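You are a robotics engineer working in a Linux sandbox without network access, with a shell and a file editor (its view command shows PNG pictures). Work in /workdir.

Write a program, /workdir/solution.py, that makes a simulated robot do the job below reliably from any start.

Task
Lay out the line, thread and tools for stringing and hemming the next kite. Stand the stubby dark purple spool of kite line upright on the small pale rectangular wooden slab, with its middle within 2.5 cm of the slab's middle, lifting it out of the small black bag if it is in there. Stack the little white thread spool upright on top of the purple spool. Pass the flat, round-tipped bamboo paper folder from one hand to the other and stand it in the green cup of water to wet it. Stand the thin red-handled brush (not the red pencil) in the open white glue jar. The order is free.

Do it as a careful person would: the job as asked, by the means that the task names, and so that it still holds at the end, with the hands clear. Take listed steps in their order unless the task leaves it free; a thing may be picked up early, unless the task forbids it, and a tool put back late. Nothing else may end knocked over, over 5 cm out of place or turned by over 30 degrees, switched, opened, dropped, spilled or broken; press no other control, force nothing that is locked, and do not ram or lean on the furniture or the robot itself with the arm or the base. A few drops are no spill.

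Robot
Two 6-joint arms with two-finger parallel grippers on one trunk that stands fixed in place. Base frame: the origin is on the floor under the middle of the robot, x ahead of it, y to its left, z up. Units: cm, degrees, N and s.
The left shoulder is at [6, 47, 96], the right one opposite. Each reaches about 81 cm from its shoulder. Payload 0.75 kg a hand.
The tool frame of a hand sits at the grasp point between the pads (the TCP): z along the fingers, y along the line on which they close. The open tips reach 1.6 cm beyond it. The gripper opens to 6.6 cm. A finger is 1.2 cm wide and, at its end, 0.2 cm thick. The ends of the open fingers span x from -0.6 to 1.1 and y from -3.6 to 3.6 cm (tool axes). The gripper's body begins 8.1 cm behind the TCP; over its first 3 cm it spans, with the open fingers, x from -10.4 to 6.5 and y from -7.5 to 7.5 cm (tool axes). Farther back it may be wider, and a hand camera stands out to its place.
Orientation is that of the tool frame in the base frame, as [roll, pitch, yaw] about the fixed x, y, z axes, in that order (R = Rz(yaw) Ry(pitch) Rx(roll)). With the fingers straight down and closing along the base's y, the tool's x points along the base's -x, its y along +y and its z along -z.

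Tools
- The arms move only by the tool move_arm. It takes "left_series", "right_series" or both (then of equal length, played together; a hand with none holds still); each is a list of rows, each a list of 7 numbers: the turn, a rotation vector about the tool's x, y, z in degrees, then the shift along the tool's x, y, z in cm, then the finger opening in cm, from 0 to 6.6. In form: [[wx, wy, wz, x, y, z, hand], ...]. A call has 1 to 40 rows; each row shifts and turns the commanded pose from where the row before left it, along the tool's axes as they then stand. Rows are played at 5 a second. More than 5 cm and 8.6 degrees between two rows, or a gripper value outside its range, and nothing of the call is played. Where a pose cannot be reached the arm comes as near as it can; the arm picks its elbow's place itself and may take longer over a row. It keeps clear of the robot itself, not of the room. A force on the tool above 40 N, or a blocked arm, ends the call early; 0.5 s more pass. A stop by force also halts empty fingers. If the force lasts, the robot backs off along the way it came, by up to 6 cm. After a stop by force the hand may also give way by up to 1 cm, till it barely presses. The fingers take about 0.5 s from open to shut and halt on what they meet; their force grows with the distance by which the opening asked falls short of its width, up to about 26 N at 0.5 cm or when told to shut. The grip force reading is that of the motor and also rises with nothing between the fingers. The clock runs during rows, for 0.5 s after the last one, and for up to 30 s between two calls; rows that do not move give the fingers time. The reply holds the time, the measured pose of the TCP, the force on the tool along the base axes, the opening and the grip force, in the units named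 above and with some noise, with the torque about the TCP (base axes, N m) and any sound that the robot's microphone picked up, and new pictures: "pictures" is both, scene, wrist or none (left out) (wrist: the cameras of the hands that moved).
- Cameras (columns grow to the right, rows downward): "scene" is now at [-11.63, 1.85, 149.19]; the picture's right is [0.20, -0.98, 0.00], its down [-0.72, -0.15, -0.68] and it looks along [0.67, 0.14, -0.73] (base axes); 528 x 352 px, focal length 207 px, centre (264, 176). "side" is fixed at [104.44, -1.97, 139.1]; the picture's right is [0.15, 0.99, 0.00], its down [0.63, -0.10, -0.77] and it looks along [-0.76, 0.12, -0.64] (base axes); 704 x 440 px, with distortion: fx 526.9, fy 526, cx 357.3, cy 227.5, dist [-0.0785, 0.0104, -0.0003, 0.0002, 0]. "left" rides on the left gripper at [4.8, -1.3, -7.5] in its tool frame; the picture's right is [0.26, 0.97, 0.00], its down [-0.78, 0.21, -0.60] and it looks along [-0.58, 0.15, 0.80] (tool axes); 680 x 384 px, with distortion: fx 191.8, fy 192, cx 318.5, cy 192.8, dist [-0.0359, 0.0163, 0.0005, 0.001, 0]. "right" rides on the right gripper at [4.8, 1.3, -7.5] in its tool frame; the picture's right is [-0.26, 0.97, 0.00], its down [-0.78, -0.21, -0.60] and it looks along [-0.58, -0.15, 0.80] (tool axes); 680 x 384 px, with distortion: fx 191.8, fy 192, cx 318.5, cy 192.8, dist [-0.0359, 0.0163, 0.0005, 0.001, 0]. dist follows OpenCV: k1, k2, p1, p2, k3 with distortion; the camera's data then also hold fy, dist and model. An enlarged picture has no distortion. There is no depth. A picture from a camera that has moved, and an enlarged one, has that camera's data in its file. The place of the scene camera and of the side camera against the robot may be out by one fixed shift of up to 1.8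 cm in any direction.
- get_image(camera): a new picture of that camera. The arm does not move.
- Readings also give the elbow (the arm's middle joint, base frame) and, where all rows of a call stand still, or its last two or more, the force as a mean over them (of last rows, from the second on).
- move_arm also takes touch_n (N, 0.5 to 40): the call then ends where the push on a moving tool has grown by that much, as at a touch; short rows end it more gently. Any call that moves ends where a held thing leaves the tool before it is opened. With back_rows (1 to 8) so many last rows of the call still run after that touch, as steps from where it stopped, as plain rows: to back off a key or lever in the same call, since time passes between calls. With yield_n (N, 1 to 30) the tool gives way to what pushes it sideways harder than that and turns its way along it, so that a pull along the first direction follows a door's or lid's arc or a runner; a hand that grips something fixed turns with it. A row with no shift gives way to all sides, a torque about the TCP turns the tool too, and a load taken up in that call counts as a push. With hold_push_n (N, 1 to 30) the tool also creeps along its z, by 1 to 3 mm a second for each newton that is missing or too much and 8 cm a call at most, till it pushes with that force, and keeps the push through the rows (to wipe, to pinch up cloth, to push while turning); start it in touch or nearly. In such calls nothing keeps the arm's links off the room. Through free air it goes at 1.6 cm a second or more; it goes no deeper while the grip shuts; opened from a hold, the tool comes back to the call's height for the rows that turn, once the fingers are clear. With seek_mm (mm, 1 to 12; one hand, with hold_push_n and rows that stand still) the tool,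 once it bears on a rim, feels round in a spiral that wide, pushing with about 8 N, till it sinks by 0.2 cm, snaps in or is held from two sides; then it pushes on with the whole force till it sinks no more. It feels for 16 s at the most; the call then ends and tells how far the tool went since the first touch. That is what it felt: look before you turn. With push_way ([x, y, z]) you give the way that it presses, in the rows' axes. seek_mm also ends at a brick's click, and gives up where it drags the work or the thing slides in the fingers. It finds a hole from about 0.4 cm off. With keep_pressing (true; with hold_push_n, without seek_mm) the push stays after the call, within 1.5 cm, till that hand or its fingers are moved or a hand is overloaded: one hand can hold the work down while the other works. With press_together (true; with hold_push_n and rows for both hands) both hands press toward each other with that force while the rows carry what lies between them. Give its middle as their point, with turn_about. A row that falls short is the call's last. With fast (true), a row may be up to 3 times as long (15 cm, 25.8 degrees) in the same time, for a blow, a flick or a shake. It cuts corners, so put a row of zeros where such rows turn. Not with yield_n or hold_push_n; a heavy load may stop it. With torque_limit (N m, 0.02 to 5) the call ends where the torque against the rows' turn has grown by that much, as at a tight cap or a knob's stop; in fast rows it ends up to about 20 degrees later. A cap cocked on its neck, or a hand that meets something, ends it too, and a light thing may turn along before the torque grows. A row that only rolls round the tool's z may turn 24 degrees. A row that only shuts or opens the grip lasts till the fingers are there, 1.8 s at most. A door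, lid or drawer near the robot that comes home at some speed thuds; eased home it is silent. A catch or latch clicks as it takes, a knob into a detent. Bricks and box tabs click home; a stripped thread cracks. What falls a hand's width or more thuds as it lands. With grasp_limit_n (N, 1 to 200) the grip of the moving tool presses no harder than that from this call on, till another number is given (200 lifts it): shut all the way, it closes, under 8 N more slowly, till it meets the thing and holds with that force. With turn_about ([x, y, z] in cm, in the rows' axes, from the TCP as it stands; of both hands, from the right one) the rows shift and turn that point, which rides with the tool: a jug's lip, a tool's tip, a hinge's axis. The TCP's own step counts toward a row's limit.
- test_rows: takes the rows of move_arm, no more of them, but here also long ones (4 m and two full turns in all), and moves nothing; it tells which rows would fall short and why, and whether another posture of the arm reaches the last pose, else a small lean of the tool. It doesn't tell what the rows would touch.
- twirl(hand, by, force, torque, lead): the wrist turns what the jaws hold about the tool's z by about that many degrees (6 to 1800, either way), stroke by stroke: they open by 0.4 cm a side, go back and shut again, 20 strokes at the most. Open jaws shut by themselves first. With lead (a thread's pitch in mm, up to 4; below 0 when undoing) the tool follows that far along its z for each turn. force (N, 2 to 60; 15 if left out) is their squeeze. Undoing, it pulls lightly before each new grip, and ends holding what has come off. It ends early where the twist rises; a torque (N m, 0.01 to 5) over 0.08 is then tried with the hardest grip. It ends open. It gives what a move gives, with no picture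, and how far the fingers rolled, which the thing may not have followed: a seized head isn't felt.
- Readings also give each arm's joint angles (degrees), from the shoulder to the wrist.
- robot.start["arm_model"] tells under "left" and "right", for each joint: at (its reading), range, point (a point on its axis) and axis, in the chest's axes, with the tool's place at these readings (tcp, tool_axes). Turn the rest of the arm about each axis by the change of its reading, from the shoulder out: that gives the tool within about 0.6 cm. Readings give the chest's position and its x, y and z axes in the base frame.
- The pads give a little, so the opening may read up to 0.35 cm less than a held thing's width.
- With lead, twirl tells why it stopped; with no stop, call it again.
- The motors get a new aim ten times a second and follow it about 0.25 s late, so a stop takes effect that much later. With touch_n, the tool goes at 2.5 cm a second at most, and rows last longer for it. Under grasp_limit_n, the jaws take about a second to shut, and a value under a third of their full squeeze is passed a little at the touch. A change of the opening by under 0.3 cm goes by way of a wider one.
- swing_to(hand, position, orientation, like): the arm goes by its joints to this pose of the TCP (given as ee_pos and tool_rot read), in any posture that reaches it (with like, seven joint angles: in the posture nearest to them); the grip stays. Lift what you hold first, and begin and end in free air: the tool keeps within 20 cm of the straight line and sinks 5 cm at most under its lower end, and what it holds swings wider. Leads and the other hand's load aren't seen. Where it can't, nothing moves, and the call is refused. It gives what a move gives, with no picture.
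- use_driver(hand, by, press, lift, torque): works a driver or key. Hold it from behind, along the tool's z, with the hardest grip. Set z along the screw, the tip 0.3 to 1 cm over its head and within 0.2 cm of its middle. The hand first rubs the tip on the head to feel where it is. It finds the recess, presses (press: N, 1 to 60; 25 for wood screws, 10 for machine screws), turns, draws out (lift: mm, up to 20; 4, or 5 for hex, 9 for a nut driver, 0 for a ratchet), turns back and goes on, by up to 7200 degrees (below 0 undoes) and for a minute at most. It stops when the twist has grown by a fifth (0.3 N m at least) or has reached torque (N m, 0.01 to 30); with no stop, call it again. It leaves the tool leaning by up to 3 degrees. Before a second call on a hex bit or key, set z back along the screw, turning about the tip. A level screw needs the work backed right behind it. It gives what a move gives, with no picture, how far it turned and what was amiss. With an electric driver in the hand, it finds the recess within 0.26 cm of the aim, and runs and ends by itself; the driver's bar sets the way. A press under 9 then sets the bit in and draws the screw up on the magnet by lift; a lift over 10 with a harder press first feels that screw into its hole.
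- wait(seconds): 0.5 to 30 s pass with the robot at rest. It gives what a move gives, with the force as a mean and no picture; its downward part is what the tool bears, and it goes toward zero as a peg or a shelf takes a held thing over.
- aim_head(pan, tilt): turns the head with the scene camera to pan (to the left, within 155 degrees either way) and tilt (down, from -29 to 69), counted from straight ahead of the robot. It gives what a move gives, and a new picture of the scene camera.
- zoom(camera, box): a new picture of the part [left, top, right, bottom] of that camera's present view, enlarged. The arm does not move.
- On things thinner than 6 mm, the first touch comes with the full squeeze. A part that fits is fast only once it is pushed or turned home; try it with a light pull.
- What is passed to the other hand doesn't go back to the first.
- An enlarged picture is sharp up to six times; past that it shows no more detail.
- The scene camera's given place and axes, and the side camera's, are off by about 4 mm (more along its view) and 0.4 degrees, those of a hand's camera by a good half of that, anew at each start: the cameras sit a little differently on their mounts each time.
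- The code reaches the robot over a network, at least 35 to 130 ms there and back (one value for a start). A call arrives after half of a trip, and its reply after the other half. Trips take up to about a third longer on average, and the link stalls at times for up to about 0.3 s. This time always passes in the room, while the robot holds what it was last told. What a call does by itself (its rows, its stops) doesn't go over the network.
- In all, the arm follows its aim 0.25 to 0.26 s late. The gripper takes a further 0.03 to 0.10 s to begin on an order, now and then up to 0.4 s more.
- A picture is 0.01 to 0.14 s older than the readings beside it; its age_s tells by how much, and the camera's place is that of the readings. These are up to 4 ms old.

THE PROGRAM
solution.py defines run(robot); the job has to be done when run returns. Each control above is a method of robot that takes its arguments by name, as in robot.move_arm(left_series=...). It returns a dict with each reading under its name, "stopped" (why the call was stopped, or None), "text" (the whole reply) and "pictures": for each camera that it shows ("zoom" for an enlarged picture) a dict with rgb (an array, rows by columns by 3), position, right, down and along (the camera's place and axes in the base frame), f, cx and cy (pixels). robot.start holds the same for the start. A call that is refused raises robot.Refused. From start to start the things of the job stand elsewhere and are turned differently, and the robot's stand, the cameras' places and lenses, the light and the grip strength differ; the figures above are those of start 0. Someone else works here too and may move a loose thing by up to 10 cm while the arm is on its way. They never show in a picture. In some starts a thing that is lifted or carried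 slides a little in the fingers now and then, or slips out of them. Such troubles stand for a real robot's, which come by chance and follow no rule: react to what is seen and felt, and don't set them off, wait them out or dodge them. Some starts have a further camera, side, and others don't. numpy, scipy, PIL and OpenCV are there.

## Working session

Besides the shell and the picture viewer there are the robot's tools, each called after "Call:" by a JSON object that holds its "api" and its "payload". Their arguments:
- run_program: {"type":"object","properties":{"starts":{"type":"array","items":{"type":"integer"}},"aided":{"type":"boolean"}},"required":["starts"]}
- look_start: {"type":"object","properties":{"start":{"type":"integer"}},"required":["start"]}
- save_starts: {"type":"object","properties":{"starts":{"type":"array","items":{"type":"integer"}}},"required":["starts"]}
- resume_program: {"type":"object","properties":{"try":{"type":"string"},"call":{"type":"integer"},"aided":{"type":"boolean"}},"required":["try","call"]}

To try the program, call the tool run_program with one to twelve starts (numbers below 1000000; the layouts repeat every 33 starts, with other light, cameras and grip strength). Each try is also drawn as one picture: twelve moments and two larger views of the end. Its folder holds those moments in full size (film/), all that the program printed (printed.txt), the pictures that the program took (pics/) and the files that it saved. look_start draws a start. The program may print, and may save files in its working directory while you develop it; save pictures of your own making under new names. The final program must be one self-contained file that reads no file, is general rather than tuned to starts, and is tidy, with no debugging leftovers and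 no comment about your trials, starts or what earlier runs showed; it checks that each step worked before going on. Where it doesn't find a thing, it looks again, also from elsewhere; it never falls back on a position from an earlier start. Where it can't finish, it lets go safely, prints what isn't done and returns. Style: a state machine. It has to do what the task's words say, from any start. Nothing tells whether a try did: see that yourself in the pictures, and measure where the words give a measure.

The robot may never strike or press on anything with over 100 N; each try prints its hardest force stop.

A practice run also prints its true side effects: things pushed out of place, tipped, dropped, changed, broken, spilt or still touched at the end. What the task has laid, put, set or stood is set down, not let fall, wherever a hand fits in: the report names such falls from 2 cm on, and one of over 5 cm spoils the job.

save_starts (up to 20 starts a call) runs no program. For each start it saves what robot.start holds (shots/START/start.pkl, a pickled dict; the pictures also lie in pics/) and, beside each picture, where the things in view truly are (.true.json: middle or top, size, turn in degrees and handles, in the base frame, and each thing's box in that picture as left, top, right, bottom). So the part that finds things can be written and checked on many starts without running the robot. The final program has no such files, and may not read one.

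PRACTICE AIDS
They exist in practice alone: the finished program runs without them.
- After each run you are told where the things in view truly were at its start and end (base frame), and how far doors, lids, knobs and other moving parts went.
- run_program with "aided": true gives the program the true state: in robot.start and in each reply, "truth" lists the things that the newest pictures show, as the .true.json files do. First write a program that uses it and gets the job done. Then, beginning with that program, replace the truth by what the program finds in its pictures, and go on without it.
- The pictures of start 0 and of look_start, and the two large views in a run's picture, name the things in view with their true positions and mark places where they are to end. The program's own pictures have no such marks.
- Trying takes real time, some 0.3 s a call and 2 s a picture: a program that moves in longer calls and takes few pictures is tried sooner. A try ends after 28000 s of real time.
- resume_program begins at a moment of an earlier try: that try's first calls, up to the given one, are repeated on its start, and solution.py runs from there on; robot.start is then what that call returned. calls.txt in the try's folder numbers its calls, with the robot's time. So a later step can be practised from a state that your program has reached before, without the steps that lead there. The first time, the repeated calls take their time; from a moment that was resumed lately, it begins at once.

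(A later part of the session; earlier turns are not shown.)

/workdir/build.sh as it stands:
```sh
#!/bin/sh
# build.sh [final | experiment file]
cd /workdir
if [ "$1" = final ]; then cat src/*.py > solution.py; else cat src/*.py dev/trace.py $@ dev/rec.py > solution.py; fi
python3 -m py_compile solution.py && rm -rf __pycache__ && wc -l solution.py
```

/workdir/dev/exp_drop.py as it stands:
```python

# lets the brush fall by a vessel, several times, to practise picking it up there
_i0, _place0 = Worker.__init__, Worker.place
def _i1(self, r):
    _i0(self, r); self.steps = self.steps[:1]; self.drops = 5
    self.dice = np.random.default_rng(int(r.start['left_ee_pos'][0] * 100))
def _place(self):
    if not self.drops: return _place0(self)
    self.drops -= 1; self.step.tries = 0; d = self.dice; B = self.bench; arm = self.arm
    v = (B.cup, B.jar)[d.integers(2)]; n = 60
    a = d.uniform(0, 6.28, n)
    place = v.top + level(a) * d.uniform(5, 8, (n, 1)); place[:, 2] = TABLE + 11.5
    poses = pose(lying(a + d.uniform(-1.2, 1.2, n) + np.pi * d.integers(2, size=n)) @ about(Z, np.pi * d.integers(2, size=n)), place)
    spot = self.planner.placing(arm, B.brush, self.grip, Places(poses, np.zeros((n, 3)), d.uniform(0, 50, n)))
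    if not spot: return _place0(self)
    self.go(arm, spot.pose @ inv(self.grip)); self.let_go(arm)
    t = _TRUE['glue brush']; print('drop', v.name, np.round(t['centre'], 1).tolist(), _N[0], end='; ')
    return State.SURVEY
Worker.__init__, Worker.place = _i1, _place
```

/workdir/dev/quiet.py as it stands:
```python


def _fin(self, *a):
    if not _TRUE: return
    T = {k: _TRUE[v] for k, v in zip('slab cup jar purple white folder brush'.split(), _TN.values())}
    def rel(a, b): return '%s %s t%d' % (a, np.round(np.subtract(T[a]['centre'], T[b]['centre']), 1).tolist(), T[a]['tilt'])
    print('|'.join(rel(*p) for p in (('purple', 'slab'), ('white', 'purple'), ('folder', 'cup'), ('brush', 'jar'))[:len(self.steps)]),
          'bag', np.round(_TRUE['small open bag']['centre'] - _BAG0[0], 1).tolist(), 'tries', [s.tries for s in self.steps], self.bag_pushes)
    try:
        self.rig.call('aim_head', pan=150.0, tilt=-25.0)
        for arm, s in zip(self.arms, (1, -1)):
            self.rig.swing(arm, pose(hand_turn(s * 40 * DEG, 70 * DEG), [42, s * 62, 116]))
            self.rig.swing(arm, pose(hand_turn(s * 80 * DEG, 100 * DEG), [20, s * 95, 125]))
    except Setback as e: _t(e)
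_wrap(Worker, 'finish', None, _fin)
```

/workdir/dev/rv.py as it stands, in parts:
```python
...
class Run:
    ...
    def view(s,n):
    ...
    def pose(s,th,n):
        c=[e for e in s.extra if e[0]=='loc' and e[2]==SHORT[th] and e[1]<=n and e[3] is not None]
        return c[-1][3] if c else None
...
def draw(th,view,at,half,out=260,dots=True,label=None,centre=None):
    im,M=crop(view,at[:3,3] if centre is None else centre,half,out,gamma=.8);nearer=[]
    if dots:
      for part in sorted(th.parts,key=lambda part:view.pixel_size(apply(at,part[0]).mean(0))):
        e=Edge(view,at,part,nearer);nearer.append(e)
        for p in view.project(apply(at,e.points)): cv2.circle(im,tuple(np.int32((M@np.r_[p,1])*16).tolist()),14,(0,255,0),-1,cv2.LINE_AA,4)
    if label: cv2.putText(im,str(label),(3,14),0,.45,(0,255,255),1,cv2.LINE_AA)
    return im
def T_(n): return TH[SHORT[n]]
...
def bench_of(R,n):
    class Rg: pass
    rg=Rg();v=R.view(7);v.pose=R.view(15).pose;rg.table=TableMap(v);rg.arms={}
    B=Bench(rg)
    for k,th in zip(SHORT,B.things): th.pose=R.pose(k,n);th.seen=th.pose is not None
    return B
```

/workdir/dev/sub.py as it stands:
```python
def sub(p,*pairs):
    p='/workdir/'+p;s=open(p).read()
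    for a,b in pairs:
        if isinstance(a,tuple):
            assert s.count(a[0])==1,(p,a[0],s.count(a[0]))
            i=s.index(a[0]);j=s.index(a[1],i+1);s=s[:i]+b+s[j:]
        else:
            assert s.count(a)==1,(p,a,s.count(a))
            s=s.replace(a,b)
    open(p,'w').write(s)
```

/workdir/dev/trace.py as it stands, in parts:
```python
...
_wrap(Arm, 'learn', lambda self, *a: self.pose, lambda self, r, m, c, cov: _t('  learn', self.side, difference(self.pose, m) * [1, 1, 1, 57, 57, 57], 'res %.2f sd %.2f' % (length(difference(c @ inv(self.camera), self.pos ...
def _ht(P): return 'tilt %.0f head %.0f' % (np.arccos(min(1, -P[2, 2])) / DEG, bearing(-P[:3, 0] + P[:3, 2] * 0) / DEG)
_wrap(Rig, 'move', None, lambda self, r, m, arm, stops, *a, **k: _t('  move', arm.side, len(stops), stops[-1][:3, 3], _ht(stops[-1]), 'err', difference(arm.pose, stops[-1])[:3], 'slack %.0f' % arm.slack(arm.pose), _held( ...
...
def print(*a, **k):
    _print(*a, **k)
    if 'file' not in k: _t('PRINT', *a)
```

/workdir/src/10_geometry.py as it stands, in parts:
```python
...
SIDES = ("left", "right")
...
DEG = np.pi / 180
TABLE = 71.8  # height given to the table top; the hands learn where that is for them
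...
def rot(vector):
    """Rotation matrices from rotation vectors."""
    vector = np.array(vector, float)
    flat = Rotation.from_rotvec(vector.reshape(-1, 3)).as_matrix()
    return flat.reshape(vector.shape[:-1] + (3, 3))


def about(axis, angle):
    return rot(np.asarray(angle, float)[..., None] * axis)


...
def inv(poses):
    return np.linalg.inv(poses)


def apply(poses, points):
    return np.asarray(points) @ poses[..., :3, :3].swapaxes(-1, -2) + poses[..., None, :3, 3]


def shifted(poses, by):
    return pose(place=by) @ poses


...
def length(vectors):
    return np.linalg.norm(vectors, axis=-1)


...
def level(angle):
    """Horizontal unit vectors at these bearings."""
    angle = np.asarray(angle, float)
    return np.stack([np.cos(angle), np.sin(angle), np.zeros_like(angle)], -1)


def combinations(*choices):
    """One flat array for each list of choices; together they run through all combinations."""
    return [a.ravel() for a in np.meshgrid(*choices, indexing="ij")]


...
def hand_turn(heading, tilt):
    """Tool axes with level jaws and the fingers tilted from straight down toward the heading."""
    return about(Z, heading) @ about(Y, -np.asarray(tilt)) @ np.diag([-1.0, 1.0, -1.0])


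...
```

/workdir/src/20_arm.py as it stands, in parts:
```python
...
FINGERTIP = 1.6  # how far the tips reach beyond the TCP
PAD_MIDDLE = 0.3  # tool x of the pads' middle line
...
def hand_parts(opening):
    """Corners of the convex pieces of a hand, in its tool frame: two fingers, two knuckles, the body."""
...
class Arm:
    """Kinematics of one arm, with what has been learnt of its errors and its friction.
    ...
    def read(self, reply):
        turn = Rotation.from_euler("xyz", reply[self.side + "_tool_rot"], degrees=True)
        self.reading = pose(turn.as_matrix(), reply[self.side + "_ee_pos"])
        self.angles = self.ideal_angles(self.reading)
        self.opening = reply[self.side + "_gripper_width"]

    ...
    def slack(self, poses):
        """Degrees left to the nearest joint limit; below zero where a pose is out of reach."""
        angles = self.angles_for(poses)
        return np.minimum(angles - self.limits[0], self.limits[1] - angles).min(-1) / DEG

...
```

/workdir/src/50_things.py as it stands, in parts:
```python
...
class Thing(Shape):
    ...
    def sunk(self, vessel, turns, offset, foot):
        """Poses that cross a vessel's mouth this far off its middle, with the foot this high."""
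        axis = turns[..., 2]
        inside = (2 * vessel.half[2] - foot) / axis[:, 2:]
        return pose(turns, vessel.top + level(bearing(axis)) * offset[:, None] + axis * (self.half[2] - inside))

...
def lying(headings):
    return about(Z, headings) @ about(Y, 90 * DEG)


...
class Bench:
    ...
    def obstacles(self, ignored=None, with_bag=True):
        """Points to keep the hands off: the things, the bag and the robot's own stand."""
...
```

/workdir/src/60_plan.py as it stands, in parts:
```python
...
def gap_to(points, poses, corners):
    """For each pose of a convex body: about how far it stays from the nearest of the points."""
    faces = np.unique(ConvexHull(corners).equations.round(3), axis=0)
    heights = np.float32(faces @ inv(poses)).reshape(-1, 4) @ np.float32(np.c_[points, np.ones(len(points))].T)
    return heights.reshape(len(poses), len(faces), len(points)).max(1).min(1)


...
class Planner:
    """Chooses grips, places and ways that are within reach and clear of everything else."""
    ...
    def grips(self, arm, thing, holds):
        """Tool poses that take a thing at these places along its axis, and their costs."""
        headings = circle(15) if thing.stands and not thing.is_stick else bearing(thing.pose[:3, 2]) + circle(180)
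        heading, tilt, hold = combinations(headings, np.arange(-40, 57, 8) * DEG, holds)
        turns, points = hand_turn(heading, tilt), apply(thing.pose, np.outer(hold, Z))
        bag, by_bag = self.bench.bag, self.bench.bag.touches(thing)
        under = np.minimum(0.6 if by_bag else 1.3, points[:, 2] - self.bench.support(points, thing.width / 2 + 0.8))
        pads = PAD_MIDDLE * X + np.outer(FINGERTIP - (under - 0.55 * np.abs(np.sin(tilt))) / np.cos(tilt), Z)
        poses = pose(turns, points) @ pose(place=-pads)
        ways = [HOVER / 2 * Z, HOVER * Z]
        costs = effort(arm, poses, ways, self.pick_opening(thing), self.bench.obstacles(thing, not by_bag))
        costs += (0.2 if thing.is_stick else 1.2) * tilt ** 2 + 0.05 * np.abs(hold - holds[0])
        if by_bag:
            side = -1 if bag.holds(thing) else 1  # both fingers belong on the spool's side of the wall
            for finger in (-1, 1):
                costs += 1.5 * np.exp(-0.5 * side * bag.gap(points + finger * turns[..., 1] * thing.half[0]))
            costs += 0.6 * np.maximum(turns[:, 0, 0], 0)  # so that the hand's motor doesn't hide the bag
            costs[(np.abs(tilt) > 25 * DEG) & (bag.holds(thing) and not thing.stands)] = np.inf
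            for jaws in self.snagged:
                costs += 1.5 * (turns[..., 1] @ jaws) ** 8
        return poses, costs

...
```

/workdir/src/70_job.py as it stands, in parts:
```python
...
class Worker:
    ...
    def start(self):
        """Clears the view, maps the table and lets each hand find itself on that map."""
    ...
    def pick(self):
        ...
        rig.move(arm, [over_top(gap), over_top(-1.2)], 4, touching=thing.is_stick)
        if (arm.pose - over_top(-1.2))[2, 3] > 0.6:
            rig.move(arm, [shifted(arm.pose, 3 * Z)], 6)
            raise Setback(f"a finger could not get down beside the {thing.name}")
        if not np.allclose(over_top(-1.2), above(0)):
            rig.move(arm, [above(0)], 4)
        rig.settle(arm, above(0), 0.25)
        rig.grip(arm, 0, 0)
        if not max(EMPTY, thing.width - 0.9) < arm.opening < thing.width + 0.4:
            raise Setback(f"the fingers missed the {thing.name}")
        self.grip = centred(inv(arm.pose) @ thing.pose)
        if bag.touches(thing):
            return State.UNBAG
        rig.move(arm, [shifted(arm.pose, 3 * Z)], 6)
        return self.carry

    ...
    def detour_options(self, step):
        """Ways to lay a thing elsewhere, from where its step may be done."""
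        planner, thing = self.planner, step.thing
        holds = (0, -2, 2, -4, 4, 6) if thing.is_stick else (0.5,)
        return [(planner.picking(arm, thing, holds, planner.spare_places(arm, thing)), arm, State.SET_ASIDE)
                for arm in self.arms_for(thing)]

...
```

Call:
{"api": "run_program", "payload": {"starts": [396,398,399,401,405,406], "aided": true}}

```text
start 396: the program ran to its end; ended at 237 s after 153 calls; force stops 0; side effects: none; picture: runs/028_start396/film.png
truly, at the start (base frame, cm): line spool middle [58.4, -15.4, 73.8], turned -19.0 degrees; dye sample board middle [48.3, 2.1, 72.2], turned 12.0 degrees; thread spool middle [33.9, -7.1, 73.9], turned 176.0 degrees; bamboo paper folder middle [42.7, -18.9, 72.1], turned -135.0 degrees; rinse cup middle [43.4, 23.3, 76.1], turned 117.0 degrees; glue brush middle [33.6, 12.6, 72.1], turned -102.0 degrees; glue jar middle [57.7, 26.7, 76.4], turned 142.0 degrees
truly, at the end (base frame, cm): line spool middle [58.4, -15.4, 73.8], turned -19.0 degrees; dye sample board middle [48.3, 2.1, 72.2], turned 12.0 degrees; thread spool middle [33.9, -7.1, 73.9], turned 176.0 degrees; bamboo paper folder middle [42.7, -18.9, 72.1], turned -135.0 degrees; rinse cup middle [43.4, 23.3, 76.1], turned 117.0 degrees; glue brush middle [57.9, 24.9, 80.6], turned 95.0 degrees; glue jar middle [57.7, 26.7, 76.4], turned 142.0 degrees
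drop cup [41.7, 18.9, 72.3] 37; drop cup [35.3, 30.4, 72.1] 56; Setback: the left arm fell short: stopped in row 8 (left hand): the held thing left the tool; the commanded pose is now the measured one
drop cup [40.3, 29.3, 72.1] 97; drop cup [46.6, 18.9, 72.1] 116; All done.
purple [10.1, -17.5, 1.6] t0 bag [0.0, 0.0, 0.0] tries [1] 0

start 398: the program ran to its end; ended at 126 s after 70 calls; force stops 0; side effects: none; picture: runs/028_start398/film.png
truly, at the start (base frame, cm): line spool middle [57.5, -20.0, 73.8], turned -80.0 degrees; dye sample board middle [41.8, -4.4, 72.2], turned 179.0 degrees; thread spool middle [31.9, 2.9, 73.9], turned 161.0 degrees; bamboo paper folder middle [42.2, -23.0, 72.1], turned -116.0 degrees; rinse cup middle [39.4, 27.7, 76.1], turned -119.0 degrees; glue brush middle [49.7, 8.5, 72.1], turned -17.0 degrees; glue jar middle [50.9, 26.1, 76.4], turned -173.0 degrees; paper offcut middle [53.5, -15.8, 72.0], its own corners [[49.9, -14.4, 71.8], [51.0, -17.0, 71.8], [54.4, -17.3, 72.1], [56.8, -14.5, 71.8]], 100% lying open; paper offcut middle [54.0, -8.7, 72.0], its own corners [[51.8, -4.8, 71.8], [52.8, -10.0, 72.2], [55.7, -13.0, 71.8], [54.9, -2.6, 71.8]], 100% lying open; small open bag middle [55.5, -22.8, 73.4]; paper offcut middle [57.3, -13.5, 72.0], its own corners [[55.2, -12.7, 71.9], [55.7, -13.7, 71.9], [59.5, -15.0, 71.8], [58.1, -12.8, 71.8]], 100% lying open; paper offcut middle [57.2, -5.3, 71.9], its own corners [[55.0, -2.3, 71.8], [51.9, -4.6, 71.8], [60.8, -8.6, 71.8], [60.5, -5.3, 71.8]], 100% lying open; paper offcut middle [59.7, -11.4, 72.0], its own corners [[59.2, -8.9, 71.8], [58.3, -13.0, 71.8], [60.8, -12.3, 72.0], [60.9, -10.3, 71.8]], 100% lying open; paper offcut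 middle [60.2, -2.0, 71.9], its own corners [[58.2, -0.7, 72.3], [58.5, -4.4, 71.9], [61.7, -5.5, 71.8], [61.8, 0.4, 71.8]], 100% lying open
truly, at the end (base frame, cm): line spool middle [57.5, -20.0, 73.8], turned -80.0 degrees; dye sample board middle [41.8, -4.4, 72.2], turned 179.0 degrees; thread spool middle [31.9, 2.9, 73.9], turned 161.0 degrees; bamboo paper folder middle [42.2, -23.0, 72.1], turned -116.0 degrees; rinse cup middle [39.4, 27.7, 76.1], turned -119.0 degrees; glue brush middle [49.6, 20.2, 72.3], turned 0.0 degrees; glue jar middle [51.2, 25.6, 76.4], turned -173.0 degrees
drop glue jar [46.1, 22.6, 72.3] 38; drop glue jar [49.6, 20.2, 72.3] 58; Not done: standing the brush in the glue jar
purple [15.7, -15.6, 1.6] t0 bag [0.0, 0.0, 0.0] tries [0] 0

start 399: the program ran to its end; ended at 136 s after 92 calls; force stops 0; side effects: none; picture: runs/028_start399/film.png
truly, at the start (base frame, cm): line spool middle [49.2, -30.5, 73.8], turned 149.0 degrees; dye sample board middle [46.7, -9.9, 72.2], turned -158.0 degrees; thread spool middle [32.1, -13.9, 73.9], turned 67.0 degrees; bamboo paper folder middle [40.5, -28.3, 72.1], turned -77.0 degrees; rinse cup middle [44.3, 20.3, 76.1], turned 48.0 degrees; glue brush middle [38.2, 3.1, 72.1], turned -180.0 degrees; glue jar middle [55.8, 15.3, 76.4], turned 38.0 degrees; paper offcut middle [58.5, -20.8, 72.0], its own corners [[54.9, -19.4, 71.8], [56.0, -22.0, 71.8], [59.4, -22.3, 72.1], [61.8, -19.5, 71.8]], 100% lying open; small open bag middle [60.5, -27.8, 73.4]; paper offcut middle [59.0, -13.7, 72.0], its own corners [[56.8, -9.8, 71.8], [57.8, -15.0, 72.2], [60.7, -18.0, 71.8], [59.9, -7.6, 71.8]], 100% lying open; paper offcut middle [62.3, -18.5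, 72.0], its own corners [[60.2, -17.7, 71.9], [60.7, -18.7, 71.9], [64.5, -20.0, 71.8], [63.1, -17.8, 71.8]], 100% lying open; paper offcut middle [62.2, -10.3, 71.9], its own corners [[60.0, -7.3, 71.8], [56.9, -9.6, 71.8], [65.8, -13.6, 71.8], [65.5, -10.3, 71.8]], 100% lying open; paper offcut middle [64.7, -16.4, 72.0], its own corners [[64.2, -13.9, 71.8], [63.3, -18.0, 71.8], [65.8, -17.3, 72.0], [65.9, -15.3, 71.8]], 100% lying open
truly, at the end (base frame, cm): line spool middle [49.2, -30.5, 73.8], turned 149.0 degrees; dye sample board middle [46.7, -9.9, 72.2], turned -158.0 degrees; thread spool middle [32.1, -13.9, 73.9], turned 67.0 degrees; bamboo paper folder middle [40.5, -28.3, 72.1], turned -77.0 degrees; rinse cup middle [44.3, 20.3, 76.1], turned 48.0 degrees; glue brush middle [44.1, 14.3, 72.1], turned -33.0 degrees; glue jar middle [55.8, 15.3, 76.4], turned 38.0 degrees
drop cup [41.6, 13.4, 72.1] 38; drop cup [44.1, 14.3, 72.1] 80; Not done: standing the brush in the glue jar
purple [2.5, -20.6, 1.6] t0 bag [0.0, 0.0, 0.0] tries [0] 0

start 401: the program ran to its end; ended at 84 s after 50 calls; force stops 0; side effects: none; picture: runs/028_start401/film.png
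truly, at the start (base frame, cm): line spool middle [43.7, -21.0, 73.8], turned 94.0 degrees; dye sample board middle [41.0, 0.0, 72.2], turned 175.0 degrees; thread spool middle [30.2, -11.9, 73.9], turned 165.0 degrees; bamboo paper folder middle [36.4, -17.7, 72.1], turned -99.0 degrees; rinse cup middle [38.8, 34.0, 76.1], turned 5.0 degrees; glue brush middle [30.0, 22.8, 72.1], turned 75.0 degrees; glue jar middle [50.6, 27.1, 76.4], turned -143.0 degrees; paper offcut middle [53.5, -10.8, 72.0], its own corners [[49.9, -9.4, 71.8], [51.0, -12.0, 71.8], [54.4, -12.3, 72.1], [56.8, -9.5, 71.8]], 100% lying open; small open bag middle [55.5, -17.8, 73.4]; paper offcut middle [54.0, -3.7, 72.0], its own corners [[51.8, 0.2, 71.8], [52.8, -5.0, 72.2], [55.7, -8.0, 71.8], [54.9, 2.4, 71.8]], 100% lying open; paper offcut middle [57.3, -8.5, 72.0], its own corners [[55.2, -7.7, 71.9], [55.7, -8.7, 71.9], [59.5, -10.0, 71.8], [58.1, -7.8, 71.8]], 100% lying open; paper offcut middle [57.2, -0.3, 71.9], its own corners [[55.0, 2.7, 71.8], [51.9, 0.4, 71.8], [60.8, -3.6, 71.8], [60.5, -0.3, 71.8]], 100% lying open; paper offcut middle [59.7, -6.4, 72.0], its own corners [[59.2, -3.9, 71.8], [58.3, -8.0, 71.8], [60.8, -7.3, 72.0], [60.9, -5.3, 71.8]], 100% lying open; paper offcut middle [60.2, 3.0, 71.9], its own corners [[58.2, 4.3, 72.3], [58.5, 0.6, 71.9], [61.7, -0.5, 71.8], [61.8, 5.4, 71.8]], 100% lying open
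truly, at the end (base frame, cm): line spool middle [43.7, -21.0, 73.8], turned 94.0 degrees; dye sample board middle [41.0, 0.0, 72.2], turned 175.0 degrees; thread spool middle [30.2, -11.9, 73.9], turned 165.0 degrees; bamboo paper folder middle [36.4, -17.7, 72.1], turned -99.0 degrees; rinse cup middle [38.8, 34.0, 76.1], turned 5.0 degrees; glue brush middle [33.8, 29.3, 72.3], turned 155.0 degrees; glue jar middle [50.6, 27.1, 76.4], turned -143.0 degrees
drop cup [33.8, 29.3, 72.3] 38; Not done: standing the brush in the glue jar
purple [2.7, -21.0, 1.6] t0 bag [0.0, 0.0, 0.0] tries [0] 0

start 405: the program ran to its end; ended at 306 s after 202 calls; force stops 0; side effects: none; picture: runs/028_start405/film.png
truly, at the start (base frame, cm): line spool middle [57.5, -20.1, 73.8], turned -34.0 degrees; dye sample board middle [40.6, -5.2, 72.2], turned 16.0 degrees; thread spool middle [27.9, -3.5, 73.9], turned -84.0 degrees; bamboo paper folder middle [38.0, -22.5, 72.1], turned 20.0 degrees; rinse cup middle [48.5, 31.4, 76.1], turned -34.0 degrees; glue brush middle [33.1, 12.7, 72.1], turned -13.0 degrees; glue jar middle [54.2, 18.0, 76.4], turned -118.0 degrees; paper offcut middle [54.0, -3.7, 72.0], its own corners [[51.8, 0.2, 71.8], [52.8, -5.0, 72.2], [55.7, -8.0, 71.8], [54.9, 2.4, 71.8]], 100% lying open; paper offcut middle [57.2, -0.3, 71.9], its own corners [[55.0, 2.7, 71.8], [51.9, 0.4, 71.8], [60.8, -3.6, 71.8], [60.5, -0.3, 71.8]], 100% lying open; paper offcut middle [60.2, 3.0, 71.9], its own corners [[58.2, 4.3, 72.3], [58.5, 0.6, 71.9], [61.7, -0.5, 71.8], [61.8, 5.4, 71.8]], 100% lying open; paper offcut middle [53.5, -10.8, 72.0], its own corners [[49.9, -9.4, 71.8], [51.0, -12.0, 71.8], [54.4, -12.3, 72.1], [56.8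, -9.5, 71.8]], 100% lying open; paper offcut middle [57.3, -8.5, 72.0], its own corners [[55.2, -7.7, 71.9], [55.7, -8.7, 71.9], [59.5, -10.0, 71.8], [58.1, -7.8, 71.8]], 100% lying open; paper offcut middle [59.7, -6.4, 72.0], its own corners [[59.2, -3.9, 71.8], [58.3, -8.0, 71.8], [60.8, -7.3, 72.0], [60.9, -5.3, 71.8]], 100% lying open
truly, at the end (base frame, cm): line spool middle [57.5, -20.1, 73.8], turned -34.0 degrees; dye sample board middle [40.6, -5.2, 72.2], turned 16.0 degrees; thread spool middle [27.9, -3.5, 73.9], turned -84.0 degrees; bamboo paper folder middle [38.0, -22.5, 72.1], turned 20.0 degrees; rinse cup middle [48.3, 31.7, 76.1], turned -32.0 degrees; glue brush middle [53.8, 16.2, 80.6], turned 85.0 degrees; glue jar middle [54.2, 18.0, 76.4], turned -118.0 degrees
Setback: the left arm fell short: stopped in row 9 (left hand): the held thing left the tool; the commanded pose is now the measured one
drop cup [42.5, 30.0, 72.1] 64; drop cup [44.9, 26.2, 72.1] 83; drop cup [46.9, 37.8, 72.3] 103; drop cup [48.1, 21.2, 72.1] 122; Setback: the fingers missed the brush
All done.
purple [16.9, -14.9, 1.6] t0 bag [0.0, 0.0, 0.0] tries [3] 0

start 406: the program ran to its end; ended at 80 s after 49 calls; force stops 0; side effects: none; picture: runs/028_start406/film.png
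truly, at the start (base frame, cm): line spool middle [47.0, -22.6, 73.8], turned 80.0 degrees; dye sample board middle [40.7, -4.7, 72.2], turned 80.0 degrees; thread spool middle [26.4, -5.6, 73.9], turned 169.0 degrees; bamboo paper folder middle [37.1, -28.4, 72.1], turned 179.0 degrees; rinse cup middle [44.3, 18.3, 76.1], turned 13.0 degrees; glue brush middle [28.0, 15.3, 72.1], turned -116.0 degrees; glue jar middle [52.5, 7.6, 76.4], turned -16.0 degrees; small open bag middle [52.9, -23.4, 73.7]; paper offcut middle [54.0, -8.7, 72.0], its own corners [[51.8, -4.8, 71.8], [52.8, -10.0, 72.2], [55.7, -13.0, 71.8], [54.9, -2.6, 71.8]], 100% lying open; paper offcut middle [57.2, -5.3, 71.9], its own corners [[55.0, -2.3, 71.8], [51.9, -4.6, 71.8], [60.8, -8.6, 71.8], [60.5, -5.3, 71.8]], 100% lying open; paper offcut middle [53.5, -15.8, 72.0], its own corners [[49.9, -14.4, 71.8], [51.0, -17.0, 71.8], [54.4, -17.3, 72.1], [56.8, -14.5, 71.8]], 100% lying open; paper offcut middle [60.2, -2.0, 71.9], its own corners [[58.2, -0.7, 72.3], [58.5, -4.4, 71.9], [61.7, -5.5, 71.8], [61.8, 0.4, 71.8]], 100% lying open; paper offcut middle [57.3, -13.5, 72.0], its own corners [[55.2, -12.7, 71.9], [55.7, -13.7, 71.9], [59.5, -15.0, 71.8], [58.1, -12.8, 71.8]], 100% lying open; paper offcut middle [59.7, -11.4, 72.0], its own corners [[59.2, -8.9, 71.8], [58.3, -13.0, 71.8], [60.8, -12.3, 72.0], [60.9, -10.3, 71.8]], 100% lying open
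truly, at the end (base frame, cm): line spool middle [47.0, -22.6, 73.8], turned 80.0 degrees; dye sample board middle [40.7, -4.7, 72.2], turned 80.0 degrees; thread spool middle [26.4, -5.6, 73.9], turned 169.0 degrees; bamboo paper folder middle [37.1, -28.4, 72.1], turned 179.0 degrees; rinse cup middle [44.3, 18.3, 76.1], turned 13.0 degrees; glue brush middle [42.7, 8.4, 72.3], turned -43.0 degrees; glue jar middle [52.5, 7.6, 76.4], turned -16.0 degrees
drop glue jar [42.7, 8.4, 72.3] 37; Not done: standing the brush in the glue jar
purple [6.3, -17.9, 1.6] t0 bag [0.0, 0.0, 0.0] tries [0] 0
```

```bash
cd /workdir && for s in 398 399 401 406; do grep -E "loc brush|plan brush" runs/028_start$s/trace.txt | tail -5 | cut -c1-110; done; grep -n -B12 -A3 "missed" runs/028_start405/trace.txt | cut -c1-140;  cat > /tmp/t.py <<'E'
exec(open('/workdir/dev/rv.py').read())
ims=[]
for s,k in ((398,-1),(399,-1),(401,-1),(406,-1),(398,1),(399,1),(405,-3),(405,-4)):
    R=Run('028_start%d'%s);n=[n for n in sorted(R.vinfo) if n>7 and R.vinfo[n][5][1]>800][k]
    ims.append(draw(T_('brush'),R.view(n),R.pose('brush',n),17,380,label='%d/%d'%(s,n)))
cv2.imwrite('/tmp/a.png',np.vstack([np.hstack(ims[:4]),np.hstack(ims[4:])]))
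E
python /tmp/t.py
```

```text
 65   loc brush True 0.45 [50.03 21.57 72.15] ax[-1.00  0.01  0.00] d12.14
 65   plan brush left inf 
 65   plan brush right inf 
 65   plan brush left inf 
 65   plan brush right inf 
 87   loc brush True 0.65 [44.33 13.69 72.15] ax[-0.84  0.54  0.00] d11.31
 87   plan brush left inf 
 87   plan brush right inf 
 87   plan brush left inf 
 87   plan brush right inf 
 45   loc brush True 0.56 [35.23 30.16 72.15] ax[ 0.91 -0.41  0.00] d11.32
 45   plan brush left inf 
 45   plan brush right inf 
 45   plan brush left inf 
 45   plan brush right inf 
 44   loc brush True 0.57 [44.03  7.98 72.15] ax[-0.74  0.68  0.00] d11.37
 44   plan brush left inf 
 44   plan brush right inf 
 44   plan brush left inf 
 44   plan brush right inf 
186-129   plan brush right inf 
187-129   plan brush left 3.42 tilt 24 head -112 hold -4.9
188-129   plan brush right inf 
189-129 == PICK brush left cpu 28
190-130   move left 2 [45.35 16.32 80.36] tilt 24 head -112 err [-0.17  0.26 -0.30] slack 23 
191-131   learn left [-0.01 -0.03  0.00 -0.02 -0.08 -0.01] res 0.02 sd 0.19
192-132   loc brush True 0.78 [47.14 20.95 72.15] ax[0.38 0.92 0.00] d0.11
193-133   move left 1 [45.29 16.44 75.22] tilt 24 head -112 err [-0.03 -0.13 -0.09] slack 18 
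194-134   learn left [ 0.01  0.01 -0.04  0.04  0.01  0.01] res 0.08 sd 0.24
195-135   loc brush True 0.76 [47.09 20.89 72.15] ax[0.38 0.93 0.00] d0.08
196-136   move left 2 [45.24 16.39 73.36] tilt 24 head -112 err [ 0.02 -0.04 -0.06] slack 15 
197-137   grip left 0.99
198:137 PRINT Setback: the fingers missed the brush
199-137 == RECOVER brush left cpu 28
200-138   grip left 2.79
201-139   move left 1 [44.32 13.63 79.71] tilt 24 head -112 err [-0.22  0.20 -0.81] slack 20 
```

View /tmp/a.png

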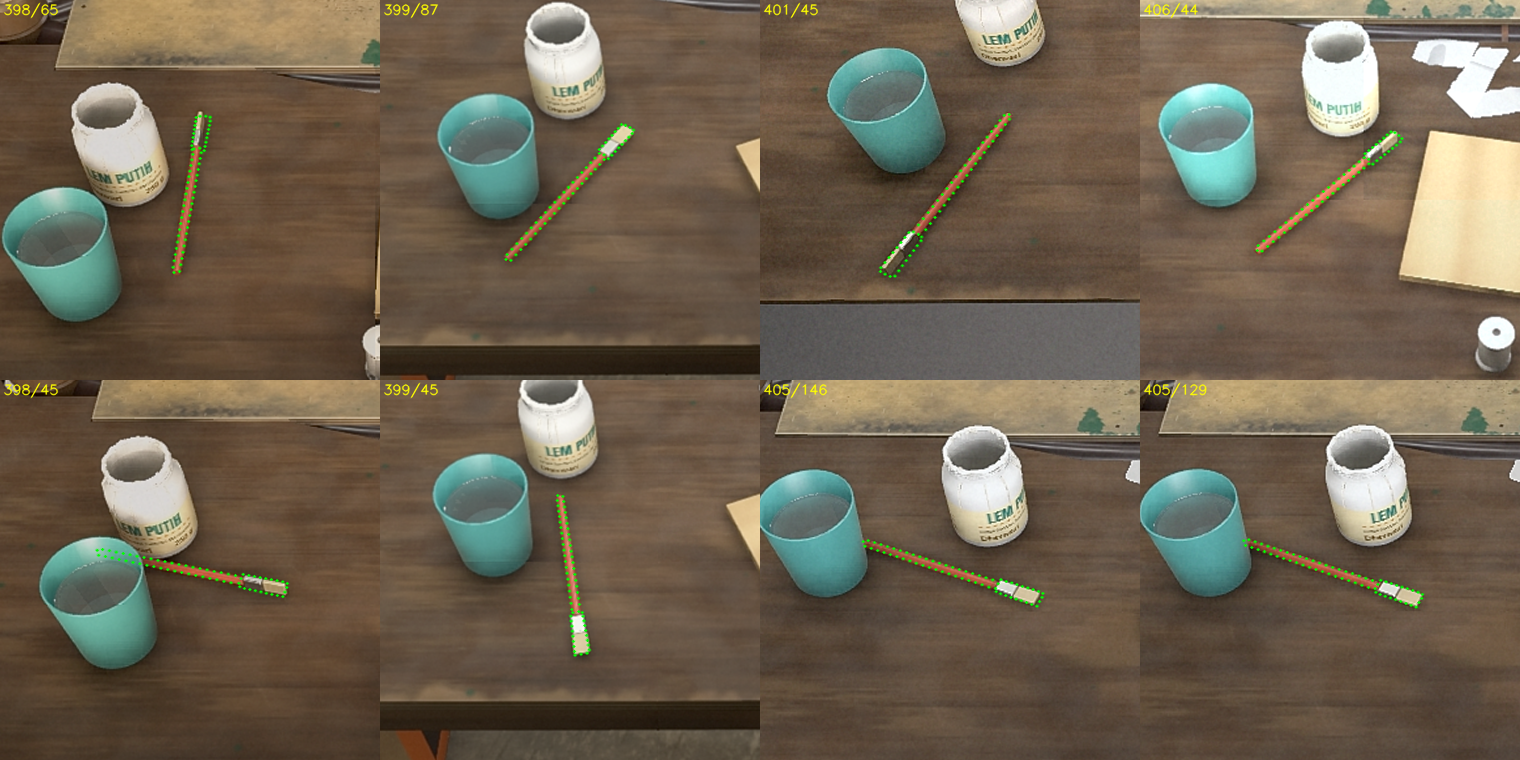

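```bash
cd /workdir && cat > dev/tnear.py <<'E'
exec(open('/workdir/dev/rv.py').read())
def setup(name,k=-1):
    R=Run(name);n=[n for n in sorted(R.vinfo) if n>7 and R.vinfo[n][5][1]>800][k]
    B=bench_of(R,n);B.rig.arms={s:Arm(R.start,s) for s in SIDES};B.rig.head=R.start['pictures']['scene']
    return B,Planner(B),B.rig.arms['left']
E
cat > /tmp/t.py <<'E'
exec(open('/workdir/dev/tnear.py').read())
for s in (398,399,401,406):
    B,P,arm=setup('028_start%d'%s);th=B.brush
    print(s,'cup',apply(inv(th.pose),[B.cup.place,B.jar.place]).ravel())
    poses,costs=P.grips(arm,th,(7,-4))
    ob=B.obstacles(th)
    room=np.array([np.min([gap_to(ob,shifted(poses,h*Z),p) for h in (0,3.5,7)],0) for p in hand_parts(2.3)]).T
    sl=arm.slack(poses)
    for i in np.argsort(-room.min(1)-(sl>0)*10)[:4]: print('  hold %.1f tilt %.0f'%((inv(th.pose)@poses[i])[2,3],np.arccos(-poses[i,2,2])/DEG),room[i],round(sl[i]),round(costs[i],2))
E
python /tmp/t.py
```

```text
398 cup [-3.90 -7.46 10.38 -4.25 -5.52 -1.55]
  hold 7.1 tilt 8 [ 0.91  4.24 -0.42  4.24  0.69  0.66  2.61] 24 inf
  hold 7.3 tilt 0 [ 0.52  4.59 -0.42  4.33  0.60  0.60  3.42] 29 inf
  hold 6.7 tilt 0 [ 4.75  0.43  4.53 -0.42  0.60 -0.08  3.40] 29 inf
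  hold 6.9 tilt 16 [ 1.03  3.89  0.21  3.89  0.08 -0.46  1.94] 21 inf
399 cup [-3.90 -5.25  3.09 -4.25 -7.19 -9.20]
  hold 7.1 tilt 16 [ 2.77  0.72  2.90  0.22  1.08  1.26  4.58] 3 inf
  hold 7.7 tilt 16 [ 0.61  2.77  0.12  2.85  1.08  1.26  4.58] 2 inf
  hold -4.3 tilt 0 [ 3.98  1.82  4.04  0.71 -0.08  0.60  3.40] 13 inf
  hold -3.7 tilt 0 [ 1.82  4.04  0.51  4.04 -0.08  0.60  3.40] 2 inf
401 cup [-3.90  6.40  2.62 -4.25  4.96 16.19]
  hold -3.7 tilt 0 [ 4.22  1.77  4.22  1.36  0.60  0.60  4.10] 9 inf
  hold -4.3 tilt nan [ 1.69  4.22  1.16  4.22  0.60  0.60  4.10] 1 inf
  hold -3.5 tilt 8 [ 3.72  1.12  3.80  0.20  0.06 -0.21  3.25] 20 inf
  hold 7.3 tilt 0 [ 3.71  0.30  3.71 -0.23  0.60 -0.10  3.42] 23 inf
406 cup [-3.90 -8.31  5.64 -4.25 -6.05 -7.67]
  hold -3.9 tilt 16 [ 2.92  0.99  3.64  0.56  0.50  1.04  2.36] 16 inf
  hold 7.7 tilt 16 [ 0.62  5.68 -0.15  5.68  0.38  1.33  4.08] 2 inf
  hold 7.1 tilt 16 [ 5.68  0.71  5.68 -0.15  0.38  1.33  4.08] 8 inf
  hold -4.1 tilt 8 [ 2.85  0.81  3.70 -0.25  0.23  0.46  3.38] 11 inf/tmp/t.py:9: RuntimeWarning: invalid value encountered in arccos
  for i in np.argsort(-room.min(1)-(sl>0)*10)[:4]: print('  hold %.1f tilt %.0f'%((inv(th.pose)@poses[i])[2,3],np.arccos(-poses[i,2,2])/DEG),room[i],round(sl[i]),round(costs[i],2))
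```

```bash
cd /workdir && python - <<'E'
exec(open('dev/sub.py').read())
sub('src/60_plan.py',('''        heading, tilt, hold = combinations(headings, np.arange(-40, 57, 8) * DEG, holds)
        turns, points = hand_turn(heading, tilt), apply(thing.pose, np.outer(hold, Z))
''','''        heading, tilt, cant, hold = combinations(headings, np.arange(-40, 57, 8) * DEG, CANTS, holds)
        turns, points = hand_turn(heading, tilt), apply(thing.pose, np.outer(hold, Z))
        turns = rot(level(heading) * cant[:, None]) @ turns
'''),
('''        pads = PAD_MIDDLE * X + np.outer(FINGERTIP - (under - 0.55 * np.abs(np.sin(tilt))) / np.cos(tilt), Z)
''','''        under -= 0.55 * np.abs(np.sin(tilt)) + thing.width / 2 * np.abs(np.sin(cant))
        pads = PAD_MIDDLE * X + np.outer(FINGERTIP - under / np.cos(tilt), Z)
'''))
E
cat > /tmp/t.py <<'E'
exec(open('/workdir/dev/tnear.py').read())
from multiprocessing import Pool
def job(s):
    global CANTS
    B,P,arm=setup('028_start%d'%s,0);d=np.random.default_rng(s);out=[]
    for th in (B.brush,B.folder):
      keep=th.pose;k=0
      while k<14:
        v=(B.cup,B.jar)[d.integers(2)];p=v.place+level(d.uniform(0,6.28))*d.uniform(4,11);p[2]=TABLE+.35
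        th.pose=pose(lying(d.uniform(0,6.28)),p);pts=apply(th.pose,th.body)
        if min(length((pts-w.place)[:,:2]).min() for w in (B.cup,B.jar))<3.3: continue
        k+=1;r=[]
        for cs,holds in (([0],(0,-2,2,-4,4,6,7)),([0],(0,-2,2,-4,4,6,7,-6)),([0,-12,12],(0,-2,2,-4,4,6,7)),([0,-12,12],(0,-2,2,-4,4,6,7,-6)),([0,-12,12,-24,24],(0,-2,2,-4,4,6,7))):
            CANTS=np.radians(cs)
            r.append(np.isfinite(P.grips(arm,th,holds)[1]).any())
        out.append((th is B.brush,*r))
      th.pose=keep
    return out
o=np.array(sum(Pool(2).map(job,(396,398,399,401,405,406)),[]))
print(o[o[:,0]].mean(0),o[~o[:,0]].mean(0))
E
time python /tmp/t.py
```

```text
[ 1.00  0.83  0.85  0.92  0.94  0.95] [ 0.00  0.85  0.88  0.93  0.93  0.95]
real	0m59.643s
user	1m57.574s
sys	0m0.479s
```

```bash
cd /workdir && python - <<'E'
exec(open('dev/sub.py').read())
sub('src/60_plan.py',('''        heading, tilt, cant, hold = combinations(headings, np.arange(-40, 57, 8) * DEG, CANTS, holds)
        turns, points = hand_turn(heading, tilt), apply(thing.pose, np.outer(hold, Z))
        turns = rot(level(heading) * cant[:, None]) @ turns
''','''        cants = np.radians([0, -12, 12] if thing.is_stick else [0])  # to lean sideways, off a vessel
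        heading, tilt, cant, hold = combinations(headings, np.arange(-40, 57, 8) * DEG, cants, holds)
        turns = rot(level(heading) * cant[:, None]) @ hand_turn(heading, tilt)
        points = apply(thing.pose, np.outer(hold, Z))
'''),
('''tilt ** 2 + 0.05 * np.abs(hold - holds[0])''','''tilt ** 2 + 4 * np.abs(cant) + 0.05 * np.abs(hold - holds[0])'''))
sub('src/70_job.py',('< arm.opening < thing.width + 0.4:','< arm.opening < 2 * thing.half[1] + 0.4:'),
('(0, -2, 2, -4, 4, 6) if','(0, -2, 2, -3.5, 4, -5.5, 6, 7) if'))
s=open('dev/exp_drop.py').read()
s=s.replace('''    spot = self''','''    if self.drops % 2 == 0 and self.drops:
        poses = B.brush.sunk(v, about(Z, a) @ about(Y, d.uniform(48, 58, n) * DEG) @ about(Z, np.pi * d.integers(2, size=n)), np.zeros(n), 0)
        poses = shifted(poses, 0.9 * Z - v.half[0] * level(a))
    spot = self''')
open('dev/exp_drop.py','w').write(s)
s=open('dev/trace.py').read()
s=s.replace("""def _ht(P): return 'tilt %.0f head %.0f' % (np.arccos(min(1, -P[2, 2])) / DEG,""","""def _ht(P): return 'tilt %.0f cant %.0f head %.0f' % (np.arccos(min(1, -P[2, 2])) / DEG, np.arcsin(P[2, 1]) / DEG,""")
open('dev/trace.py','w').write(s)
E
./build.sh dev/exp_drop.py dev/quiet.py
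```

```text
1837 solution.py
```

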